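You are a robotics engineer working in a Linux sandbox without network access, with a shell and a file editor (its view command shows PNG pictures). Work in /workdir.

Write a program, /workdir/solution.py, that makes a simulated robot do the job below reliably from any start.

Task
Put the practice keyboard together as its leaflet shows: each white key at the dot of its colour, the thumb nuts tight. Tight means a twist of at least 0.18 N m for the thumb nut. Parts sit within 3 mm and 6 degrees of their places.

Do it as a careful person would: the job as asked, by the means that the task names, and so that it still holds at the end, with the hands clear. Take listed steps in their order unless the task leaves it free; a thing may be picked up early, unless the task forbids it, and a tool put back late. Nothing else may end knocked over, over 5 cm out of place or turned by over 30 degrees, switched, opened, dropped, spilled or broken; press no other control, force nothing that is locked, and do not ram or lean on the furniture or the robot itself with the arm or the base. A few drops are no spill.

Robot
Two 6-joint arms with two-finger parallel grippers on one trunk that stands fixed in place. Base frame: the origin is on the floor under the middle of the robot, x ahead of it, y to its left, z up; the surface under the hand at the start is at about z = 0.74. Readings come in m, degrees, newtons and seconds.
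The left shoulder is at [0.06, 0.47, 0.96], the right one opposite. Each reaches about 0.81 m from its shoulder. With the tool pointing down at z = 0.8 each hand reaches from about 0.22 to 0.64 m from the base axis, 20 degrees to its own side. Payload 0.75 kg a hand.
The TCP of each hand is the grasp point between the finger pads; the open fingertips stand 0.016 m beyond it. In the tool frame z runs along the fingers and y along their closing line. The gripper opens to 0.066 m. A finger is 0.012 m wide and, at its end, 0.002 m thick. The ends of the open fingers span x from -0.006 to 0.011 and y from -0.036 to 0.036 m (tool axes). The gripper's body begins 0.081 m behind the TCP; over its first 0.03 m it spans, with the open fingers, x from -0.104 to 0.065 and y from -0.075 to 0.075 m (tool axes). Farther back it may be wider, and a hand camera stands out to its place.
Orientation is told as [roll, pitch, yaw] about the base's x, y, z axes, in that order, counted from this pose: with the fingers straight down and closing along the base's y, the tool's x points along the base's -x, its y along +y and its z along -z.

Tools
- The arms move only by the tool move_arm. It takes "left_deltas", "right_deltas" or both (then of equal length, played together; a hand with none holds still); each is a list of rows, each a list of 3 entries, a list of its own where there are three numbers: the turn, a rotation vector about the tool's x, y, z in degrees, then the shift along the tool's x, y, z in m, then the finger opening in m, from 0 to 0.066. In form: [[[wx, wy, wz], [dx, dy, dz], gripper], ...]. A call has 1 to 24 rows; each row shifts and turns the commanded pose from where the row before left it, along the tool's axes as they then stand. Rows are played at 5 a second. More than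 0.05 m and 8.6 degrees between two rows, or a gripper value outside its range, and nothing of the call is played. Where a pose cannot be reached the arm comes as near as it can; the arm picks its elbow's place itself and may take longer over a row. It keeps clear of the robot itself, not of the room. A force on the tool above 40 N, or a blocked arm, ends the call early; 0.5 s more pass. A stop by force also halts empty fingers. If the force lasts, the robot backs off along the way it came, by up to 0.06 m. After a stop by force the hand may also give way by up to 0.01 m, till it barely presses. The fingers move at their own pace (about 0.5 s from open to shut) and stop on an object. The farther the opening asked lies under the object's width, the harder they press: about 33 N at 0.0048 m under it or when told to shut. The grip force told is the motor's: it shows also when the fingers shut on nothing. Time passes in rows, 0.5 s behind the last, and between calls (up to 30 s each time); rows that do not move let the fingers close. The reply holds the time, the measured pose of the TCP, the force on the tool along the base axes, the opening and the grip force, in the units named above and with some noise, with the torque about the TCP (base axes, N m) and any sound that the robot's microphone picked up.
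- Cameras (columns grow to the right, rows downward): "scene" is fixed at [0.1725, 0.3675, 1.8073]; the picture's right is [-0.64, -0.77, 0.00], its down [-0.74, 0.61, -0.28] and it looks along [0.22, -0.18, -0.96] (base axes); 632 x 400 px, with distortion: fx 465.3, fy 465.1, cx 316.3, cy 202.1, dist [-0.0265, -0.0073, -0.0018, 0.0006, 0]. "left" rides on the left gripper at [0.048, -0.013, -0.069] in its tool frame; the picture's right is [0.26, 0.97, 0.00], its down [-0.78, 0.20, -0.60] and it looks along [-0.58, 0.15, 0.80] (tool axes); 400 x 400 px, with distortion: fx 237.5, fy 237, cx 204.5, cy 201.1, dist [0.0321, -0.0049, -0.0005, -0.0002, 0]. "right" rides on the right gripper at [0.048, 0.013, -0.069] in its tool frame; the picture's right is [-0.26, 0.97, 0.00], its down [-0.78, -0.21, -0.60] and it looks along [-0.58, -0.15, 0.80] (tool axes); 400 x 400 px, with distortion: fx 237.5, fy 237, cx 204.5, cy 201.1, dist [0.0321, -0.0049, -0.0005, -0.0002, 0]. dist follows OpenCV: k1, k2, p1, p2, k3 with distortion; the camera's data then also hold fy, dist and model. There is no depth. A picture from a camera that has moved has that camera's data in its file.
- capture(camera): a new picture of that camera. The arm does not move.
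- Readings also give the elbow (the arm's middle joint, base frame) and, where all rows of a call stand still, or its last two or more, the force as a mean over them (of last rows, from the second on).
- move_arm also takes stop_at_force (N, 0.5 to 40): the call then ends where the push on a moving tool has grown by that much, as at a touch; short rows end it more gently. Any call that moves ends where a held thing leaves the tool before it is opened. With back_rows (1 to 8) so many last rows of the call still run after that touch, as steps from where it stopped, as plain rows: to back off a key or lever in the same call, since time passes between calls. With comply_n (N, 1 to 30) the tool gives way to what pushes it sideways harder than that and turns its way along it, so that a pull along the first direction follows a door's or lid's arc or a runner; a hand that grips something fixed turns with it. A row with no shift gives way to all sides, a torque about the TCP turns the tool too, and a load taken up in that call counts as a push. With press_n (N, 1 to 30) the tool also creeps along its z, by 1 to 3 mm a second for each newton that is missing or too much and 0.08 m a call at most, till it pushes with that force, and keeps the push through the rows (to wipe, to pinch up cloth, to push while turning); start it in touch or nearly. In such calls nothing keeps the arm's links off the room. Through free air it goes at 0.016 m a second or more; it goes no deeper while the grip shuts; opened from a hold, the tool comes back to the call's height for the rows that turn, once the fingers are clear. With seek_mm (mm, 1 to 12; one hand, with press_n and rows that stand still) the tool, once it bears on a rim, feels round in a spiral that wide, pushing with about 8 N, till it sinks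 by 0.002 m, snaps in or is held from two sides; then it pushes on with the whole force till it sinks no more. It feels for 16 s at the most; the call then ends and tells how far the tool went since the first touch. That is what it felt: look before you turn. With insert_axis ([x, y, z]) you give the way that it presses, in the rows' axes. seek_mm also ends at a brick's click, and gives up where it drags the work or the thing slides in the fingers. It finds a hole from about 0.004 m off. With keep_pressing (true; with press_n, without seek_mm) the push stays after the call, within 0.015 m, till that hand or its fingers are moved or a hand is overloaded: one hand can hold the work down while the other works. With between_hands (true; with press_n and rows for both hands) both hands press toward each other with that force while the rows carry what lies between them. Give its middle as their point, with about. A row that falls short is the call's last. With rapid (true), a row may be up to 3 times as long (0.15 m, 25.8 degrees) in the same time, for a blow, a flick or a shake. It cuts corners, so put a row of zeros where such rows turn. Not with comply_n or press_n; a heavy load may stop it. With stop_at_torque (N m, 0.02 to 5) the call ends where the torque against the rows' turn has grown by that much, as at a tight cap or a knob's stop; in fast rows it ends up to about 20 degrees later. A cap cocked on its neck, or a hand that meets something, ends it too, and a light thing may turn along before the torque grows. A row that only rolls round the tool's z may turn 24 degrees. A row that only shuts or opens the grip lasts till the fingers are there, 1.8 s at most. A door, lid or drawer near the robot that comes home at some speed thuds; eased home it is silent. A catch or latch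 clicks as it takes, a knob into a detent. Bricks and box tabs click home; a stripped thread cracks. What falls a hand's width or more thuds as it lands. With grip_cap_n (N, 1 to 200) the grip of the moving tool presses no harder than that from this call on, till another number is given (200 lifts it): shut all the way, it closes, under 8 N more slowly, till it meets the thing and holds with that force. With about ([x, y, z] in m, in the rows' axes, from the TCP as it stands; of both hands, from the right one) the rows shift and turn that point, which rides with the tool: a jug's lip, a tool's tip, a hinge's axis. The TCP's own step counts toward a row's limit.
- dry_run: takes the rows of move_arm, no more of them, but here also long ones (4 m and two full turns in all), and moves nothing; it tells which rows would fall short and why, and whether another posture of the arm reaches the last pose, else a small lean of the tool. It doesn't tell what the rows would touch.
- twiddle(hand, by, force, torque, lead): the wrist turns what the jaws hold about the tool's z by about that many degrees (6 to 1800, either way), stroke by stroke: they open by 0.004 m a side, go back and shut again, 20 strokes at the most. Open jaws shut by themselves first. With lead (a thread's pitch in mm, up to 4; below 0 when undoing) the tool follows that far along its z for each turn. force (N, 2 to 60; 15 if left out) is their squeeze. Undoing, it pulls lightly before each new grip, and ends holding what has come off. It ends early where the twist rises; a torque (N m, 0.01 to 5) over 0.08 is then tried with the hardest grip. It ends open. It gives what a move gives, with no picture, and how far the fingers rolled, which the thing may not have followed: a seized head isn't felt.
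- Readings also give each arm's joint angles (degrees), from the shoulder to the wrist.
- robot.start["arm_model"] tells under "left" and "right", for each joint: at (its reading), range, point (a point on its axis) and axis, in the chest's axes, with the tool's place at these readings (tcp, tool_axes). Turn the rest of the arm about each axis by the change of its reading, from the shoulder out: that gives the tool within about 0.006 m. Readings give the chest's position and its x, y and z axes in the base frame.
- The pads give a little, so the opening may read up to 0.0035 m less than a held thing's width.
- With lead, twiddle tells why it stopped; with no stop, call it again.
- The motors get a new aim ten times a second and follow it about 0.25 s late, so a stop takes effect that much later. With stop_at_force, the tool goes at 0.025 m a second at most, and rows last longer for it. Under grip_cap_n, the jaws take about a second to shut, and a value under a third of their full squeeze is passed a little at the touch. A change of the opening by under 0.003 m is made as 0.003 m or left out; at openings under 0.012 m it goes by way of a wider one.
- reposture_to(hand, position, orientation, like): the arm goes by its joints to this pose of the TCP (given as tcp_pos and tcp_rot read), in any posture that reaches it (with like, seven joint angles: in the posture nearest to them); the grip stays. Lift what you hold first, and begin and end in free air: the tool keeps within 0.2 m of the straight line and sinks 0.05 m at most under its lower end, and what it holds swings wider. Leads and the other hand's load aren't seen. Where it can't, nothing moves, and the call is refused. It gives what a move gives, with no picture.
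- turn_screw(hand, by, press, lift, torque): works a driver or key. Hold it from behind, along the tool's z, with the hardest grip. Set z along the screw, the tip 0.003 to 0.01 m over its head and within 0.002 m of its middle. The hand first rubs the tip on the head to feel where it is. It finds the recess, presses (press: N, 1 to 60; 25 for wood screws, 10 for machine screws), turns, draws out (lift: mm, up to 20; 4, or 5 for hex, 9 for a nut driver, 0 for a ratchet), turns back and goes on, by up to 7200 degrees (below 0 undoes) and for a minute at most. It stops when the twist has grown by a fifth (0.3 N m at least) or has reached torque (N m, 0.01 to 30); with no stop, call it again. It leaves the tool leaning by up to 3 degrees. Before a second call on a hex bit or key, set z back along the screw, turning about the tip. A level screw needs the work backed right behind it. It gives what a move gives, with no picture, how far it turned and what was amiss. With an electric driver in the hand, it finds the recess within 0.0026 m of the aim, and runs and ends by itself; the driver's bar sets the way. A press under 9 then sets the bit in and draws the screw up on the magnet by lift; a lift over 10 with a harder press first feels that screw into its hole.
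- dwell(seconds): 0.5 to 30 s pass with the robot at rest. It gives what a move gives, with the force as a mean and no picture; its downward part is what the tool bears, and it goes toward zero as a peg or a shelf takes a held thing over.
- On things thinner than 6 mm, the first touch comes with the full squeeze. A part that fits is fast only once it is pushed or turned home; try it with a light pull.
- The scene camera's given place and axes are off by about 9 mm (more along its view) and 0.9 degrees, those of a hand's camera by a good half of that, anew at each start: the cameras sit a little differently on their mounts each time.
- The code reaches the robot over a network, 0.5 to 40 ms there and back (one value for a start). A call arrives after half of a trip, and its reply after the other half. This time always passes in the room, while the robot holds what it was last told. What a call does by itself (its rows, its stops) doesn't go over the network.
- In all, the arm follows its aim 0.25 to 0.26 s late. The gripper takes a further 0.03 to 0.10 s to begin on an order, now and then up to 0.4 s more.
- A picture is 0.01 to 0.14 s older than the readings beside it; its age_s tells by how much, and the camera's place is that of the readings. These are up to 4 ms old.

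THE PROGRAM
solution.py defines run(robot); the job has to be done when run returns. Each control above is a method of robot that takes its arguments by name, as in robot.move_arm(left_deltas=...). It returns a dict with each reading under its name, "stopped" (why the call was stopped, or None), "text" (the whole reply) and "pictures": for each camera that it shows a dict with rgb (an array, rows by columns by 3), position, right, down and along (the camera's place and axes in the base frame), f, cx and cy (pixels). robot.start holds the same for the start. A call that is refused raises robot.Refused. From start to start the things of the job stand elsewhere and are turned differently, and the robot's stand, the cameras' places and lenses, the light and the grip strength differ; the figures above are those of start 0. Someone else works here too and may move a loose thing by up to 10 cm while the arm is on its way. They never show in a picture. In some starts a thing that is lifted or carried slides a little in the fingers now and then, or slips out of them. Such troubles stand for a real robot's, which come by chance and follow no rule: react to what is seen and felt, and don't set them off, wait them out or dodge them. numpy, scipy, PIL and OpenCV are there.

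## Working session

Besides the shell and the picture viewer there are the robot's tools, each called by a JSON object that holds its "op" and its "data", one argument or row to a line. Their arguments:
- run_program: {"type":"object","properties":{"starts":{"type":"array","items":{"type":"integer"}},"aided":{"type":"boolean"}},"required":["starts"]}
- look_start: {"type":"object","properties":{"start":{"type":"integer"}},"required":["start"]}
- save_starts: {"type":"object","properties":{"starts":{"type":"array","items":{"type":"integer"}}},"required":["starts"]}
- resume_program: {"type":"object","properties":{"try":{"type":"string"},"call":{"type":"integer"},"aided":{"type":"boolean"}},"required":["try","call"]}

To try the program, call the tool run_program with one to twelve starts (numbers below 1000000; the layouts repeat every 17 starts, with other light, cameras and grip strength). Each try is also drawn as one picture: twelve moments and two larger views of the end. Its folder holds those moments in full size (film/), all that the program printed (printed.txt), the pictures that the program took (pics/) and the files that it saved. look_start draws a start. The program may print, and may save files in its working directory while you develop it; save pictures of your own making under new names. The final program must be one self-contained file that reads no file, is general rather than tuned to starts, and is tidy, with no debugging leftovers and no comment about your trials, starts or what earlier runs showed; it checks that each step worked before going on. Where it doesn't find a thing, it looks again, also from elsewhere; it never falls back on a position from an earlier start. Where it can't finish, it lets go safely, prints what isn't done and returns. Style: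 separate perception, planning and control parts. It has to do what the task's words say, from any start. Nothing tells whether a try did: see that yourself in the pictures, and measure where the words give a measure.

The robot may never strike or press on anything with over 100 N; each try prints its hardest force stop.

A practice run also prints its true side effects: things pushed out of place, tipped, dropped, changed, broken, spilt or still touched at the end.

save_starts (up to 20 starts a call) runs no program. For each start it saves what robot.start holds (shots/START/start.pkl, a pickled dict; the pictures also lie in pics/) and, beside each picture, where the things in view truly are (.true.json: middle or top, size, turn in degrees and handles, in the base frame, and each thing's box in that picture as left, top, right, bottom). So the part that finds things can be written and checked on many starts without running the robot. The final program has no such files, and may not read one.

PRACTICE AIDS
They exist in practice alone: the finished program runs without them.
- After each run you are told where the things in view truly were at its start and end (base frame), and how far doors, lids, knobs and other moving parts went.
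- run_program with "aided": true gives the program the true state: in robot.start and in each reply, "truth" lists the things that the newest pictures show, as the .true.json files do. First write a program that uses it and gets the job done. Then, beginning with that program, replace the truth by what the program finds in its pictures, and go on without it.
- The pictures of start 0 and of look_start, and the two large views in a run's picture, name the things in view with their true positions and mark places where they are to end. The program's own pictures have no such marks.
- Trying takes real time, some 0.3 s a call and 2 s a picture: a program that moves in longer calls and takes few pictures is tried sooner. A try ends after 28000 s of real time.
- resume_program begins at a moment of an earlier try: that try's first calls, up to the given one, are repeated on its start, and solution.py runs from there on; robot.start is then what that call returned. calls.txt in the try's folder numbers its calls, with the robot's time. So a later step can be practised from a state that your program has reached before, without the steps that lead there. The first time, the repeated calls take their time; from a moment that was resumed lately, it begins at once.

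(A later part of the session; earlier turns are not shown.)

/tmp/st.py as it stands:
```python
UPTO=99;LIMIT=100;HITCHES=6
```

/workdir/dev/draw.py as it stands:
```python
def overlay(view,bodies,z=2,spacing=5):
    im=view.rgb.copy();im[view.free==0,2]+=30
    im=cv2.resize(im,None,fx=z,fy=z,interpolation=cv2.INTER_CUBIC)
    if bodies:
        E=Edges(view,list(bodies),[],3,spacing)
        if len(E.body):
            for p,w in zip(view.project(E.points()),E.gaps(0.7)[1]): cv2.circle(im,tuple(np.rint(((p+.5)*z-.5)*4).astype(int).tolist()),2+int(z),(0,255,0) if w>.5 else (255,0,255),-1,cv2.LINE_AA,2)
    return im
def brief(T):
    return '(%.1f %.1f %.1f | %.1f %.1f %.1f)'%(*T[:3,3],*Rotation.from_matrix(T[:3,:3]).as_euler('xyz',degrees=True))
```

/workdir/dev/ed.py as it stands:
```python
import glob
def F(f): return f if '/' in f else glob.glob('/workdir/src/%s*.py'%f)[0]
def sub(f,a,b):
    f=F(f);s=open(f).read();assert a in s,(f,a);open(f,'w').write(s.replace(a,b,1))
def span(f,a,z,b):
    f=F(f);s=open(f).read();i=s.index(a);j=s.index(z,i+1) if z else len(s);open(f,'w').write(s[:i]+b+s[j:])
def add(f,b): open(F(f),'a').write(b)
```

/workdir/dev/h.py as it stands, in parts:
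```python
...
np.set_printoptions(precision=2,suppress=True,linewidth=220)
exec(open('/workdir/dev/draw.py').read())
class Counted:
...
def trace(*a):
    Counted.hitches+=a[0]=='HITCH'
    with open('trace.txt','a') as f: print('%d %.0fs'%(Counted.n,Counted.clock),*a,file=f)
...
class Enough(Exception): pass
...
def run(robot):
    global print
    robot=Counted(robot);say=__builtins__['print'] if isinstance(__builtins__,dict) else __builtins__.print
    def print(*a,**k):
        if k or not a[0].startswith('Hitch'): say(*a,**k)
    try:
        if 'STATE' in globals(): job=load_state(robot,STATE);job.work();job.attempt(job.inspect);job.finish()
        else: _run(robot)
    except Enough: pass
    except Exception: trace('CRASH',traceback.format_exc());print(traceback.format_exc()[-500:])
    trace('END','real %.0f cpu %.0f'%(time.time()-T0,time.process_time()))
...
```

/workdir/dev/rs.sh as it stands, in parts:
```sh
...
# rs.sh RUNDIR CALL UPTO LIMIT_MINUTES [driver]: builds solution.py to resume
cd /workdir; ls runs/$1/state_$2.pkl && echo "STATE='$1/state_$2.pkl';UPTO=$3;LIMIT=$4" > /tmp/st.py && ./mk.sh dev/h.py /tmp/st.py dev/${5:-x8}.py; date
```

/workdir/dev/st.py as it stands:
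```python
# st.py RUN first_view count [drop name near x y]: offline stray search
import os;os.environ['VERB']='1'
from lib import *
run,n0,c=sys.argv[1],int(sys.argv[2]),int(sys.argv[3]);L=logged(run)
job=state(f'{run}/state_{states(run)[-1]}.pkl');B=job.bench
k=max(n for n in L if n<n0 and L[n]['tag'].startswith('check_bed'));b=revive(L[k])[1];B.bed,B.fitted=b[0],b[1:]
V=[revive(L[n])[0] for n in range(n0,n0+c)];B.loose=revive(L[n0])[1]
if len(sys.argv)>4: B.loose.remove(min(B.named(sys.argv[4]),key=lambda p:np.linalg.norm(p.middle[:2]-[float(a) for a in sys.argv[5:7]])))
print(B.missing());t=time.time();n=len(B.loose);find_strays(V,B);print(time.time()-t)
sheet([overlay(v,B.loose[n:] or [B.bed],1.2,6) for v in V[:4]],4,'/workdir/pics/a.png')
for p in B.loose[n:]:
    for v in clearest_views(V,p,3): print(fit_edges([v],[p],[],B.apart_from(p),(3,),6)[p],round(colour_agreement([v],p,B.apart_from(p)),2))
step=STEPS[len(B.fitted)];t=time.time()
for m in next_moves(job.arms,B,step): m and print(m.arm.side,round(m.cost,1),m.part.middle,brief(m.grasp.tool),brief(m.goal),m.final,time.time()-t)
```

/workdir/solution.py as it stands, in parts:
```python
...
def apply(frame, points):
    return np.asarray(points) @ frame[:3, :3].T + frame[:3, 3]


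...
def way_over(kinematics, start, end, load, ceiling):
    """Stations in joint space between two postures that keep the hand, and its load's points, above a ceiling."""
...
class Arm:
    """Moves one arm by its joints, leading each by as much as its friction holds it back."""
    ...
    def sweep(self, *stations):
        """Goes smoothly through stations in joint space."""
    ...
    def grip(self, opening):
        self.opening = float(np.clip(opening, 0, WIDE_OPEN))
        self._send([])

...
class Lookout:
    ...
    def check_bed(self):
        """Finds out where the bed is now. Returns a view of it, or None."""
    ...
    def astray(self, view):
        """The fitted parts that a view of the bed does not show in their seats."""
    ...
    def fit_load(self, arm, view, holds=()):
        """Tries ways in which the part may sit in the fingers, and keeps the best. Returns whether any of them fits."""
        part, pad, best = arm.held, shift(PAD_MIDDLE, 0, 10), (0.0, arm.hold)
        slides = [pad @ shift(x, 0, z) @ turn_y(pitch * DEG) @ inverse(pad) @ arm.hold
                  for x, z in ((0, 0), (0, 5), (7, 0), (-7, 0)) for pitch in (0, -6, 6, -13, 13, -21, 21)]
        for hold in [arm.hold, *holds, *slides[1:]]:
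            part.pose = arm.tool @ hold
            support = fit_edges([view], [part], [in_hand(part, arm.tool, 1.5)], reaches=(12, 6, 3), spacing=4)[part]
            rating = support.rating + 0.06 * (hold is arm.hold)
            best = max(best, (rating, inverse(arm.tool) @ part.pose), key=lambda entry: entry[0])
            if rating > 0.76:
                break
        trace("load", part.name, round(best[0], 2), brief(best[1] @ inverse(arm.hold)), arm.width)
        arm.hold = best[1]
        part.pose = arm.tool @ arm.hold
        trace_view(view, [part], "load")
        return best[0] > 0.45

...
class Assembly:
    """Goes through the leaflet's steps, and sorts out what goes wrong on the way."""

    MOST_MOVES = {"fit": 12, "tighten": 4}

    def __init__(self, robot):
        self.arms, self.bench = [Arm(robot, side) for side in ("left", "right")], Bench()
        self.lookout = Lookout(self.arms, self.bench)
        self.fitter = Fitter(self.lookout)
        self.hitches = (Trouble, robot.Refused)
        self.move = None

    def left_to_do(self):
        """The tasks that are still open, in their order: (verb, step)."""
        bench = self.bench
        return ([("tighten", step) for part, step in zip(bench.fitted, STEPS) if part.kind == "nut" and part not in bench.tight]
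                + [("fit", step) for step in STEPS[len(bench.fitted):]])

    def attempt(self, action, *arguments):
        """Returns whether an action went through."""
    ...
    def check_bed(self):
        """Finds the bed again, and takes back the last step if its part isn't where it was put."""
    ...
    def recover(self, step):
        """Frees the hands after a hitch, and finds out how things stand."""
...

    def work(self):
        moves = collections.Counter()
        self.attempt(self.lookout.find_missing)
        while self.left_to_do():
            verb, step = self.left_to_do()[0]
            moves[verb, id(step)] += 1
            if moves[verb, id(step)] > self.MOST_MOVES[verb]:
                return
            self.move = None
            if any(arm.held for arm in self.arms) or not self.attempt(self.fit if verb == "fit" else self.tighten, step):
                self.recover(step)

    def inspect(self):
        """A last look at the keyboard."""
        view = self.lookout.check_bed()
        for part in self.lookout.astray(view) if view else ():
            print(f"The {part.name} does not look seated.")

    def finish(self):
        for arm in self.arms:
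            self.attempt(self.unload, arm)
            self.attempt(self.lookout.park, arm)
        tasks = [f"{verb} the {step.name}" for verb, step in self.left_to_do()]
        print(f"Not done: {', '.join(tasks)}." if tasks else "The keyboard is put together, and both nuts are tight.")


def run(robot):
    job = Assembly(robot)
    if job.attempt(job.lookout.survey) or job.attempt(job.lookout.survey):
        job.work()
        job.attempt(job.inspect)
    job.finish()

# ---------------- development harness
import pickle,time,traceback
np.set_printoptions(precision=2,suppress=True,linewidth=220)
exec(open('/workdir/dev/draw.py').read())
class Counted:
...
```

```bash
cd /workdir; cat src/55_grasp.py
```

```text
# ======================================================================
# Planning: grasps, and which hand takes a part where
# ======================================================================

# The tool's pose in the part's frame, the width between the pads, and what speaks against it in the air and at a seat.
Grasp = collections.namedtuple("Grasp", "tool width strain awkwardness")
# What speaks against each of some grasps for one arm, and at which of a part's like poses it is best made.
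Access = collections.namedtuple("Access", "arm options costs places askew", defaults=[False])
# One arm takes a part, seen as lying at `start`, and brings it to `goal`, which is its seat if `final`.
Move = collections.namedtuple("Move", "cost arm part grasp start goal final")
# One arm turns a nut on its stud clockwise, from a first angle to a last.
Stroke = collections.namedtuple("Stroke", "cost arm grasp first last")
LEANS = (-30, -15, 0, 12, 24, 35)
MEETING_POINT = (400, 0, 930)


def tool_at(x, tip, lean, turn):
    """The tool with its fingertips' lowest corner at height `tip`, its wrist leaning by `lean` degrees toward -x."""
    tip += 5 * abs(math.sin(lean * DEG))
    return shift(x, 0, tip) @ turn_y(-lean * DEG) @ turn_z(turn) @ FINGERS_DOWN @ shift(-PAD_MIDDLE, 0, -FINGER[0, 0])


def nut_grasps():
    return [Grasp(shift(z=9.5) @ turn_y(-lean * DEG) @ turn_z(np.pi) @ FINGERS_DOWN @ shift(-PAD_MIDDLE, 0, -9),
                  26, 0.0, abs(lean) / 20 + (lean < 0)) for lean in (0, 10, 18, 26, 35, 43, -18, -30, -42)]


def upright_grasps(name):
    """Those are cheap that lie near the part's middle and let the camera see a hole."""
    shape = SHAPES[name]
    holes = ((shape.low + shape.high) / 2)[shape.material == MATERIAL["hole"], 0]
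    places, width, tip = {"sharp": ((15, 36, 99, 145), 12.5, 9), "cheek": ((70, 88, 108, 130, 140, 161), 24.8, 25),
                          "rail": ((55, 75, 111, 147, 167), 23.8, 4)}.get(name, ((68, 84, 136, 148, 193), 13, 8))
    found = []
    for x, lean, side in itertools.product(places, LEANS, (1, -1)):
        ahead = side * (holes[name == "cheek":] - x) * math.cos(lean * DEG)
        awkwardness = 3 * (not ((ahead > 12) & (ahead < 44)).any()) + (side * lean - 20) ** 2 / 2500
        # A cheek that is pushed down far from its stud cocks on it.
        awkwardness += (name == "cheek") * max(0.0, abs(x - holes[1]) - 16) / 3
        found.append(Grasp(tool_at(x, tip, lean, np.pi * (side > 0)), width, ((x - shape.middle[0]) / 60) ** 2, awkwardness))
    return found


def toppled_grasps(name, quarters):
    shape = SHAPES[name]
    rest, body = lying(shape, quarters), shape.high[0] - shape.low[0]
    width = body[2] if quarters % 2 else 13 if name in NOTES else body[1]
    tip = apply(rest, (0, 0, body[2] / 2))[2] - 3.5
    return [Grasp(inverse(rest) @ tool_at(shape.middle[0] + x, tip, lean, turn), width, ((x - 12) / 40) ** 2 + abs(lean) / 40, 0.0)
            for x, lean, turn in itertools.product((-15, 10, 35, 60), (-25, 0, 25), (0, np.pi))]


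@functools.lru_cache(maxsize=None)
def grasps(name, quarters=0):
    """The ways to hold a part from above, when it is rolled about its length by so many quarter turns."""
    if name == "nut":
        return nut_grasps()
    return toppled_grasps(name, quarters) if quarters else upright_grasps(name)


def symmetries(name):
    """The turns that leave a part as it was."""
    if name == "nut":
        return [turn_z(angle * DEG) for angle in range(0, 360, 15)]
    return [np.eye(4)] + [end_for_end(SHAPES[name])] * (name == "rail")


def stretch(kinematics, tool, rise):
    """What speaks against a tool pose near the end of an arm's reach; infinite where it can't work there."""
    if any(kinematics.joints(shift(z=height) @ tool, margin) is None for height, margin in ((0, 2.5), (rise, 0.5))):
        return np.inf
    span = np.linalg.norm(wrist_of(tool) - kinematics.shoulder)
    return (max(0.0, span - 540) / 22) ** 2 + span / 1000


def access(arm, options, places, things=(), floor=TABLE, gap=3, rise=45.0):
    """An arm's access to a part, given its like poses with a penalty for each, and the things around it."""
    costs = np.zeros((len(places), len(options)))
    for (row, (place, penalty)), (column, grasp) in itertools.product(enumerate(places), enumerate(options)):
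        cost = penalty + arm.mishaps[id(grasp)] / 2 + stretch(arm.kinematics, place @ grasp.tool, rise)
        if cost < np.inf:
            clear = hand_room(place @ grasp.tool, grasp.width + 2 * gap, things, floor)
            cost += np.inf if clear < -0.5 else max(0.0, 3 - clear) / 3
        costs[row, column] = cost
    return Access(arm, options, costs.min(0), [places[row][0] for row in costs.argmin(0)])


def resting_access(arm, bench, part, place, askew=False):
    """Access to a part that lies at a place. Askew, the fingers take it by its edges, and may touch what it lies on."""
    middle, quarters = shift(*part.shape.middle), quarter_turns(place)
    places = [(place @ turn @ middle @ turn_x(roll * DEG) @ inverse(middle), abs(roll) / 10)
              for turn in symmetries(part.name)[:1 if quarters else None] for roll in (range(-42, 43, 7) if askew else [0])]
    floor = bench.floor(apply(place, part.shape.middle)) - 4 * askew
    return access(arm, grasps(part.name, quarters), places, bench.apart_from(part), floor, 3 + askew)._replace(askew=askew)


def picking_accesses(arms, bench, parts):
    """The arms' accesses to those of some loose parts that they can take, askew only if need be; the easiest first."""
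    for askew in (False, True):
        found = [(part, resting_access(arm, bench, part, part.pose, askew)) for part in parts for arm in arms]
        found = [(part, start) for part, start in found if start.costs.min() < np.inf]
        if found:
            return sorted(found, key=lambda entry: (entry[1].costs + [grasp.strain for grasp in entry[1].options]).min())
    return []


def seat_access(arm, bench, step):
    """Fingers have to stay above the white keys, so a part may have to be let go a little over its seat."""
    drop = {"cheek": 5.5, "rail": 0.0, "nut": THREAD_LENGTH}.get(step.name, 11.5)
    rise = step.pins[0][2] - step.seat[2, 3] - drop + 15
    places = [(bench.bed.pose @ shift(z=drop) @ step.seat @ turn, 0) for turn in symmetries(step.name)]
    things = [thing for thing in bench.things if thing.name != step.name or thing in bench.fitted]
    return access(arm, grasps(step.name, 0), places, things, bench.level, 2, rise)


def best_move(part, start, goal, final=False):
    """The cheapest grasp that suits two accesses of one arm."""
    costs = start.costs + goal.costs + [grasp.strain + final * grasp.awkwardness for grasp in start.options]
    best = costs.argmin()
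    return Move(costs[best], start.arm, part, start.options[best], start.places[best], goal.places[best], final)


def cheapest(options):
    return min((option for option in options if option.cost < np.inf), key=lambda option: option.cost, default=None)


def free_places(bench, part, arms):
    """Yields poses on the mat at which a part would lie clear of everything else, first those near all these arms."""
    along = unit(bench.mat[1] - bench.mat[0])
    grid = box_skin([*zip(bench.mat.min(0), bench.mat.max(0)), (bench.level, bench.level)], 10)
    distance = np.max([np.linalg.norm((grid - arm.kinematics.shoulder)[:, :2], axis=1) for arm in arms], 0)
    grid, distance = grid[distance < 750], distance[distance < 750]
    middle = part.shape.middle * (1, 1, 0)
    outline = box_skin([*part.shape.bounds.T[:2], (4, 4)], 14) - middle
    options = []
    for angle in math.atan2(along[1], along[0]) + np.arange(1 if part.kind == "nut" else 8) * np.pi / 4:
        points = grid[:, None] + apply(turn_z(angle), outline)
        clear = bench.inside_mat(points).min(1) + 4
        for thing in bench.apart_from(part):
            beyond = np.abs(apply(inverse(thing.pose), points) - thing.shape.middle) - thing.shape.size / 2
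            clear = np.minimum(clear, np.linalg.norm(np.maximum(beyond, 0), axis=2).min(1))
        costs = np.maximum(distance, 500) / 30 - np.minimum(clear, 30) / 8
        options += [(costs[k], shift(*grid[k]) @ turn_z(angle)) for k in np.flatnonzero(clear > 11)]
    frames = np.array([frame for _, frame in sorted(options, key=lambda option: option[0])])
    for _ in range(120):
        if len(frames):
            yield frames[0] @ shift(*-middle)
            frames = frames[np.abs((frames - frames[0])[:, :2] * (99, 99, 0, 1)).max((1, 2)) > 25]


def best_of_first(moves, count):
    return cheapest(itertools.islice((move for move in moves if move.cost < np.inf), count))


def setting_down(bench, part, start):
    """The move that lays a part down at any free place; None if there is none."""
    rest = lying(part.shape, quarter_turns(FINGERS_DOWN @ inverse(start.options[0].tool)))
    goals = (access(start.arm, start.options, [(place @ turn @ rest, 0) for turn in symmetries(part.name)], bench.apart_from(part), bench.level)
             for place in free_places(bench, part, [start.arm]))
    return best_of_first((best_move(part, start, goal) for goal in goals), 4)


def unloading_move(arm, bench):
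    """The move that gets rid of what a hand holds: to a free place, or else back to where it came from."""
    taken = arm.errand
    return setting_down(bench, arm.held, Access(arm, [taken.grasp], np.zeros(1), [taken.start])) or taken._replace(goal=taken.start)


def relays(bench, part, start, seats):
    """Yields moves that lay a part down where one of the arms can take it on to its seat."""
    for place in free_places(bench, part, [seat.arm for seat in seats]):
        rests = {seat.arm: resting_access(seat.arm, bench, part, place) for seat in seats}
        move = best_move(part, start, rests[start.arm])
        yield move._replace(cost=move.cost + min(best_move(part, rests[seat.arm], seat, True).cost for seat in seats) + 1)


def fitting_move(arms, bench, step, parts):
    """The move that brings one of some parts to the step's seat, or else to a place from which one can. None if there is none."""
    seats = [seat_access(arm, bench, step) for arm in arms]
    starts = picking_accesses(arms, bench, [part for part in parts if part.upright])
    moves = [best_move(part, start, seats[arms.index(start.arm)], True) for part, start in starts if not start.askew]
    if starts and all(move.cost > 5 for move in moves) and min(seat.costs.min() for seat in seats) < np.inf:
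        moves += filter(None, [best_of_first(relays(bench, *starts[0], seats), 8)])
    return cheapest(moves)


def hands_apart(one, other):
    """The least distance between two hands that hold one part, with their fingers a little open."""
    points = [apply(grasp.tool, hand_points(round(grasp.width + 20))[0]) for grasp in (one, other)]
    return KDTree(points[0]).query(points[1])[0].min()


def offers(part, start):
    """Moves that hold a part out to the other hand, the best first. A toppled part is rolled half way to its next side."""
    now, side, moves = quarter_turns(part.pose), np.sign(start.arm.kinematics.shoulder[1]), []
    for facing in [np.pi * (now * side < 0)] if now else [np.pi / 2, -np.pi / 2]:
        meeting = shift(*MEETING_POINT) @ turn_z(facing) @ turn_x((now - np.sign(now) / 2) * np.pi / 2) @ shift(*-part.shape.middle)
        costs = start.costs + access(start.arm, start.options, [(meeting, 0)]).costs
        moves += [Move(cost + grasp.strain - side * wrist_of(meeting @ grasp.tool)[1] / 40, start.arm, part, grasp, place, meeting, False)
                  for cost, grasp, place in zip(costs, start.options, start.places) if cost < np.inf]
    return sorted(moves, key=lambda move: move.cost)


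def passing_moves(arms, bench, step, parts):
    """Two moves by which a part goes from hand to hand, to be rolled toward upright or to come within reach; or None."""
    seat_cost = {arm: seat_access(arm, bench, step).costs.min() for arm in arms}
    for part, start in picking_accesses(arms, bench, parts):
        taker, now = arms[start.arm is arms[0]], quarter_turns(part.pose)
        side = np.sign(taker.kinematics.shoulder[1])
        for offer in offers(part, start)[:4] if now or seat_cost[taker] < seat_cost[start.arm] else ():
            options = [grasp for grasp in grasps(part.name, now - int(np.sign(now)))
                       if side * wrist_of(offer.goal @ grasp.tool)[1] > 110 and hands_apart(offer.grasp, grasp) > 24]
            onward = options and setting_down(bench, part, access(taker, options, [(offer.goal, 0)]))
            if onward:
                return offer, onward
    return None


def tumbles(arm, bench, nut):
    """Yields moves that take an overturned nut by its rim, and set it down up to a quarter turn nearer to upright."""
    axis, others, knurl = nut.pose[:3, 2], bench.apart_from(nut), (0, 0, 8.7)
    bearings = math.atan2(axis[1], axis[0]) + np.arange(0, 360, 20 if axis[2] < -0.95 else 180) * DEG
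    places = [place @ turn_z(angle * DEG) for place in itertools.islice(free_places(bench, nut, [arm]), 0, 12, 3) for angle in range(0, 360, 45)]
    for lean in (43, 35, 18, 0, -18, -30, -42):
        tools = [shift(*apply(nut.pose, knurl)) @ turn_z(bearing) @ tool_at(0, -3.8, lean, np.pi) for bearing in bearings]
        options = [Grasp(inverse(nut.pose) @ tool, 26, 0.0, 0.0) for tool in tools]
        start = access(arm, options, [(nut.pose, 0)], others, bench.floor(nut.middle))
        for index in np.argsort(start.costs)[:2] if start.costs.min() < np.inf else ():
            held = [Part("nut", tool_at(0, 0, new_lean, np.pi) @ inverse(options[index].tool)) for new_lean in (43, 35, -30, -42)]
            goals = [(place @ shift(*-part.middle[:2], 0.5 - part.lowest) @ part.pose, math.acos(0.999 * part.pose[2, 2]) / (6 * DEG))
                     for place in places for part in held]
            only = start._replace(options=[options[index]], costs=start.costs[[index]])
            yield best_move(nut, only, access(arm, only.options, goals, others, bench.level))


def clearing_move(arms, bench, wanted, within):
    """The move that takes away the nearest other loose part within a distance of some wanted ones; None if there is none."""
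    gaps = {part: room(apply(part.pose, part.shape.edge_point[::8]), wanted, 0) for part in bench.loose if part.name != wanted[0].name}
    for other in sorted((part for part in gaps if gaps[part] < within), key=gaps.get):
        moves = [setting_down(bench, part, start) for part, start in picking_accesses(arms, bench, [other])]
        if any(moves):
            return cheapest(filter(None, moves))
    return None


def next_moves(arms, bench, step):
    """What to do next for a step: one move and None, or two moves with a change of hands between them.

    What lies on the step's seat or on top of other things is taken first.
    """
    parts, seated = bench.named(step.name), Part(step.name, bench.bed.pose @ step.seat)
    move = clearing_move(arms, bench, [seated], 3)
    for choice in filter(None, ([part for part in parts if bench.perched(part)], parts)):
        if not move:
            move = fitting_move(arms, bench, step, choice)
            if step.name == "nut":
                move = move or cheapest(move for nut in choice if not nut.upright for arm in arms for move in tumbles(arm, bench, nut))
            elif (not move or move.cost > 12) and (passing := passing_moves(arms, bench, step, choice)):
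                return passing
    return move or clearing_move(arms, bench, [seated] + parts, 16), None


def strokes(arm, bench, step, grasp):
    """Yields the strokes of up to half a turn that an arm can give a nut on its stud with one grasp."""
    things, run = [thing for thing in bench.things if thing.kind != "nut"], []
    for angle in np.arange(552, 0, -8) * DEG:
        tool = bench.bed.pose @ step.seat @ turn_z(angle) @ grasp.tool
        joints, cost = arm.kinematics.joints(tool), stretch(arm.kinematics, tool, 28)
        if cost == np.inf or hand_room(tool, grasp.width + 14, things, bench.level) < 0 or joints[4] < 22 * DEG:
            run = []
            continue
        run = (run[-23:] if run and np.abs(joints - run[-1][1]).max() < 20 * DEG else []) + [(angle, joints, cost)]
        if len(run) > 5:
            yield Stroke(60 / len(run) + np.mean([entry[2] for entry in run]) / 2 + grasp.awkwardness, arm, grasp, run[0][0], angle)


def best_stroke(arms, bench, step):
    return cheapest(stroke for arm in arms for grasp in grasps("nut", 0) for stroke in strokes(arm, bench, step, grasp))
```

```bash
cd /workdir; cp -r src old/src_ctx9a
cat > /tmp/e.py <<'EOF'
import sys;sys.path.insert(0,'/workdir/dev')
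from ed import *
sub('75',"return best[0] > 0.45","return best[0] > 0.39")
sub('90','''    MOST_MOVES = {"fit": 12, "tighten": 4}
''','''    MOST_MOVES = {"fit": 14, "tighten": 4}
''')
sub('90',"        self.move = None\n\n    def left_to_do","        self.move, self.unseated = None, []\n\n    def left_to_do")
span('90',"    def work(self):",None,'''    def work(self):
        """Works through the tasks. A nut that won't go tight is passed over; a part that won't fit ends the work."""
        moves = collections.Counter()
        self.attempt(self.lookout.find_missing)
        while tasks := [(verb, step) for verb, step in self.left_to_do() if moves[verb, id(step)] <= self.MOST_MOVES[verb]]:
            (verb, step), self.move = tasks[0], None
            moves[verb, id(step)] += 1
            if moves["fit", id(step)] > self.MOST_MOVES["fit"]:
                return
            if any(arm.held for arm in self.arms) or not self.attempt(self.fit if verb == "fit" else self.tighten, step):
                self.recover(step)

    def inspect(self):
        """A last look at the keyboard, from well above it."""
        view = self.lookout.check_bed()
        self.unseated = self.lookout.astray(view) if view else []

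    def clear_hands(self):
        for arm in self.arms:
            self.attempt(self.unload, arm)
            self.attempt(self.lookout.park, arm)

    def report(self):
        tasks = [f"seat the {part.name}" for part in self.unseated] + [f"{verb} the {step.name}" for verb, step in self.left_to_do()]
        print(f"Not done: {', '.join(tasks)}." if tasks else "The keyboard is put together, and both nuts are tight.")


def run(robot):
    job = Assembly(robot)
    surveyed = job.attempt(job.lookout.survey) or job.attempt(job.lookout.survey)
    if surveyed:
        job.work()
    job.clear_hands()
    if surveyed:
        job.attempt(job.inspect)
    job.report()
''')
sub('dev/h.py',"job.work();job.attempt(job.inspect);job.finish()","job.work();job.clear_hands();job.attempt(job.inspect);job.report()")
add('dev/h.py','''import random
START=int(os.getcwd().split('start')[-1]) if 'start' in os.getcwd() else 0
_rng=random.Random(START);_travel=Arm.travel;_dropped=collections.Counter()
def _faulty_travel(s,joints,ceiling):
    F=globals().get('FAULTS',{}).get(START,{})
    if s.held and s.holding and _dropped[s.held.kind]<F.get(s.held.kind,(0,0))[1] and _rng.random()<F[s.held.kind][0]:
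        _dropped[s.held.kind]+=1
        s.correction=np.eye(4);st=way_over(s.kinematics,s.joints,joints,apply(s.hold,s.held.shape.corners),ceiling);u=_rng.uniform(0.1,1)
        s.sweep(st[0],st[0]+u*(st[1]-st[0]));trace('INJECT',s.held.name,round(u,2),brief(s.tool));s.grip(s.width+6);s.grip(0);return False
    return _travel(s,joints,ceiling)
Arm.travel=_faulty_travel
''')
EOF
python3 /tmp/e.py
cat > dev/full.sh <<'EOF'
#!/bin/bash
# full.sh UPTO LIMIT_MINUTES [HITCHES] [FAULTS]: builds solution.py with the harness for whole tries
cd /workdir; echo "UPTO=$1;LIMIT=$2;HITCHES=${3:-4};FAULTS=${4:-dict()}" > /tmp/st.py && ./mk.sh dev/h.py /tmp/st.py; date
EOF
grep -h "left the\|!" runs/033_*/trace.txt | grep -v "out of reach" | cut -c1-260 | head -30; cat dev/f.sh dev/tr.sh
```

```text
149 264s   ! move_arm stopped in row 8 (left hand): the held thing left the tool; the commanded pose is now the measured one stopped in row 8 (left hand): the held thing left the tool; the commanded pose is now the measured one
269 450s   ! move_arm stopped in row 7 (left hand): the held thing left the tool; the commanded pose is now the measured one stopped in row 7 (left hand): the held thing left the tool; the commanded pose is now the measured one
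651 1125s   ! move_arm stopped in row 21 (left hand): the held thing left the tool; the commanded pose is now the measured one stopped in row 21 (left hand): the held thing left the tool; the commanded pose is now the measured one
675 1168s   ! move_arm stopped in row 1 (left hand): the held thing left the tool; the commanded pose is now the measured one stopped in row 1 (left hand): the held thing left the tool; the commanded pose is now the measured one
691 1204s   ! move_arm stopped in row 19 (left hand): the held thing left the tool; the commanded pose is now the measured one stopped in row 19 (left hand): the held thing left the tool; the commanded pose is now the measured one
314 525s   ! move_arm stopped in row 6 (left hand): the held thing left the tool; the commanded pose is now the measured one stopped in row 6 (left hand): the held thing left the tool; the commanded pose is now the measured one
386 664s   ! move_arm stopped in row 7 (right hand): the held thing left the tool; the commanded pose is now the measured one stopped in row 7 (right hand): the held thing left the tool; the commanded pose is now the measured one
445 806s   ! move_arm stopped in row 12 (right hand): the held thing left the tool; the commanded pose is now the measured one stopped in row 12 (right hand): the held thing left the tool; the commanded pose is now the measured one
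144 267s   ! move_arm stopped in row 7 (left hand): the held thing left the tool; the commanded pose is now the measured one stopped in row 7 (left hand): the held thing left the tool; the commanded pose is now the measured one
169 289s   ! move_arm stopped in row 7 (left hand): the held thing left the tool; the commanded pose is now the measured one stopped in row 7 (left hand): the held thing left the tool; the commanded pose is now the measured one
647 1126s   ! move_arm stopped in row 6 (right hand): the held thing left the tool; the commanded pose is now the measured one stopped in row 6 (right hand): the held thing left the tool; the commanded pose is now the measured one
#!/bin/bash
# f.sh RUN_startS from to [extra exclude regex]: short trace
W=${W:-105} /workdir/dev/tr.sh $1 $2 $3 | grep -vE "check_place|find_missing| load [a-z]| bed 0|   step${4:+|$4}"; echo ...
#!/bin/bash
# tr.sh RUN [from] [to]: compact trace
awk -v a=${2:-0} -v b=${3:-99999} '$1>=a && $1<=b' /workdir/runs/$1*/trace.txt | grep -vE ' find | review | astray\? |v[0-9]+ load$|STATE' | cut -c1-${W:-130}
```

```bash
cd /workdir; rm -f /tmp/stop; dev/full.sh 99 95 7 "{s:dict(key=(0.12,1),sharp=(0.2,1),cheek=(0.2,1),rail=(0.3,1),nut=(0.8,1)) for s in (209,214,216,204,220)}"; tail -1 solution.py
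```

```text
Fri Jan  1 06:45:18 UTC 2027
UPTO=99;LIMIT=95;HITCHES=7;FAULTS={s:dict(key=(0.12,1),sharp=(0.2,1),cheek=(0.2,1),rail=(0.3,1),nut=(0.8,1)) for s in (209,214,216,204,220)}
```

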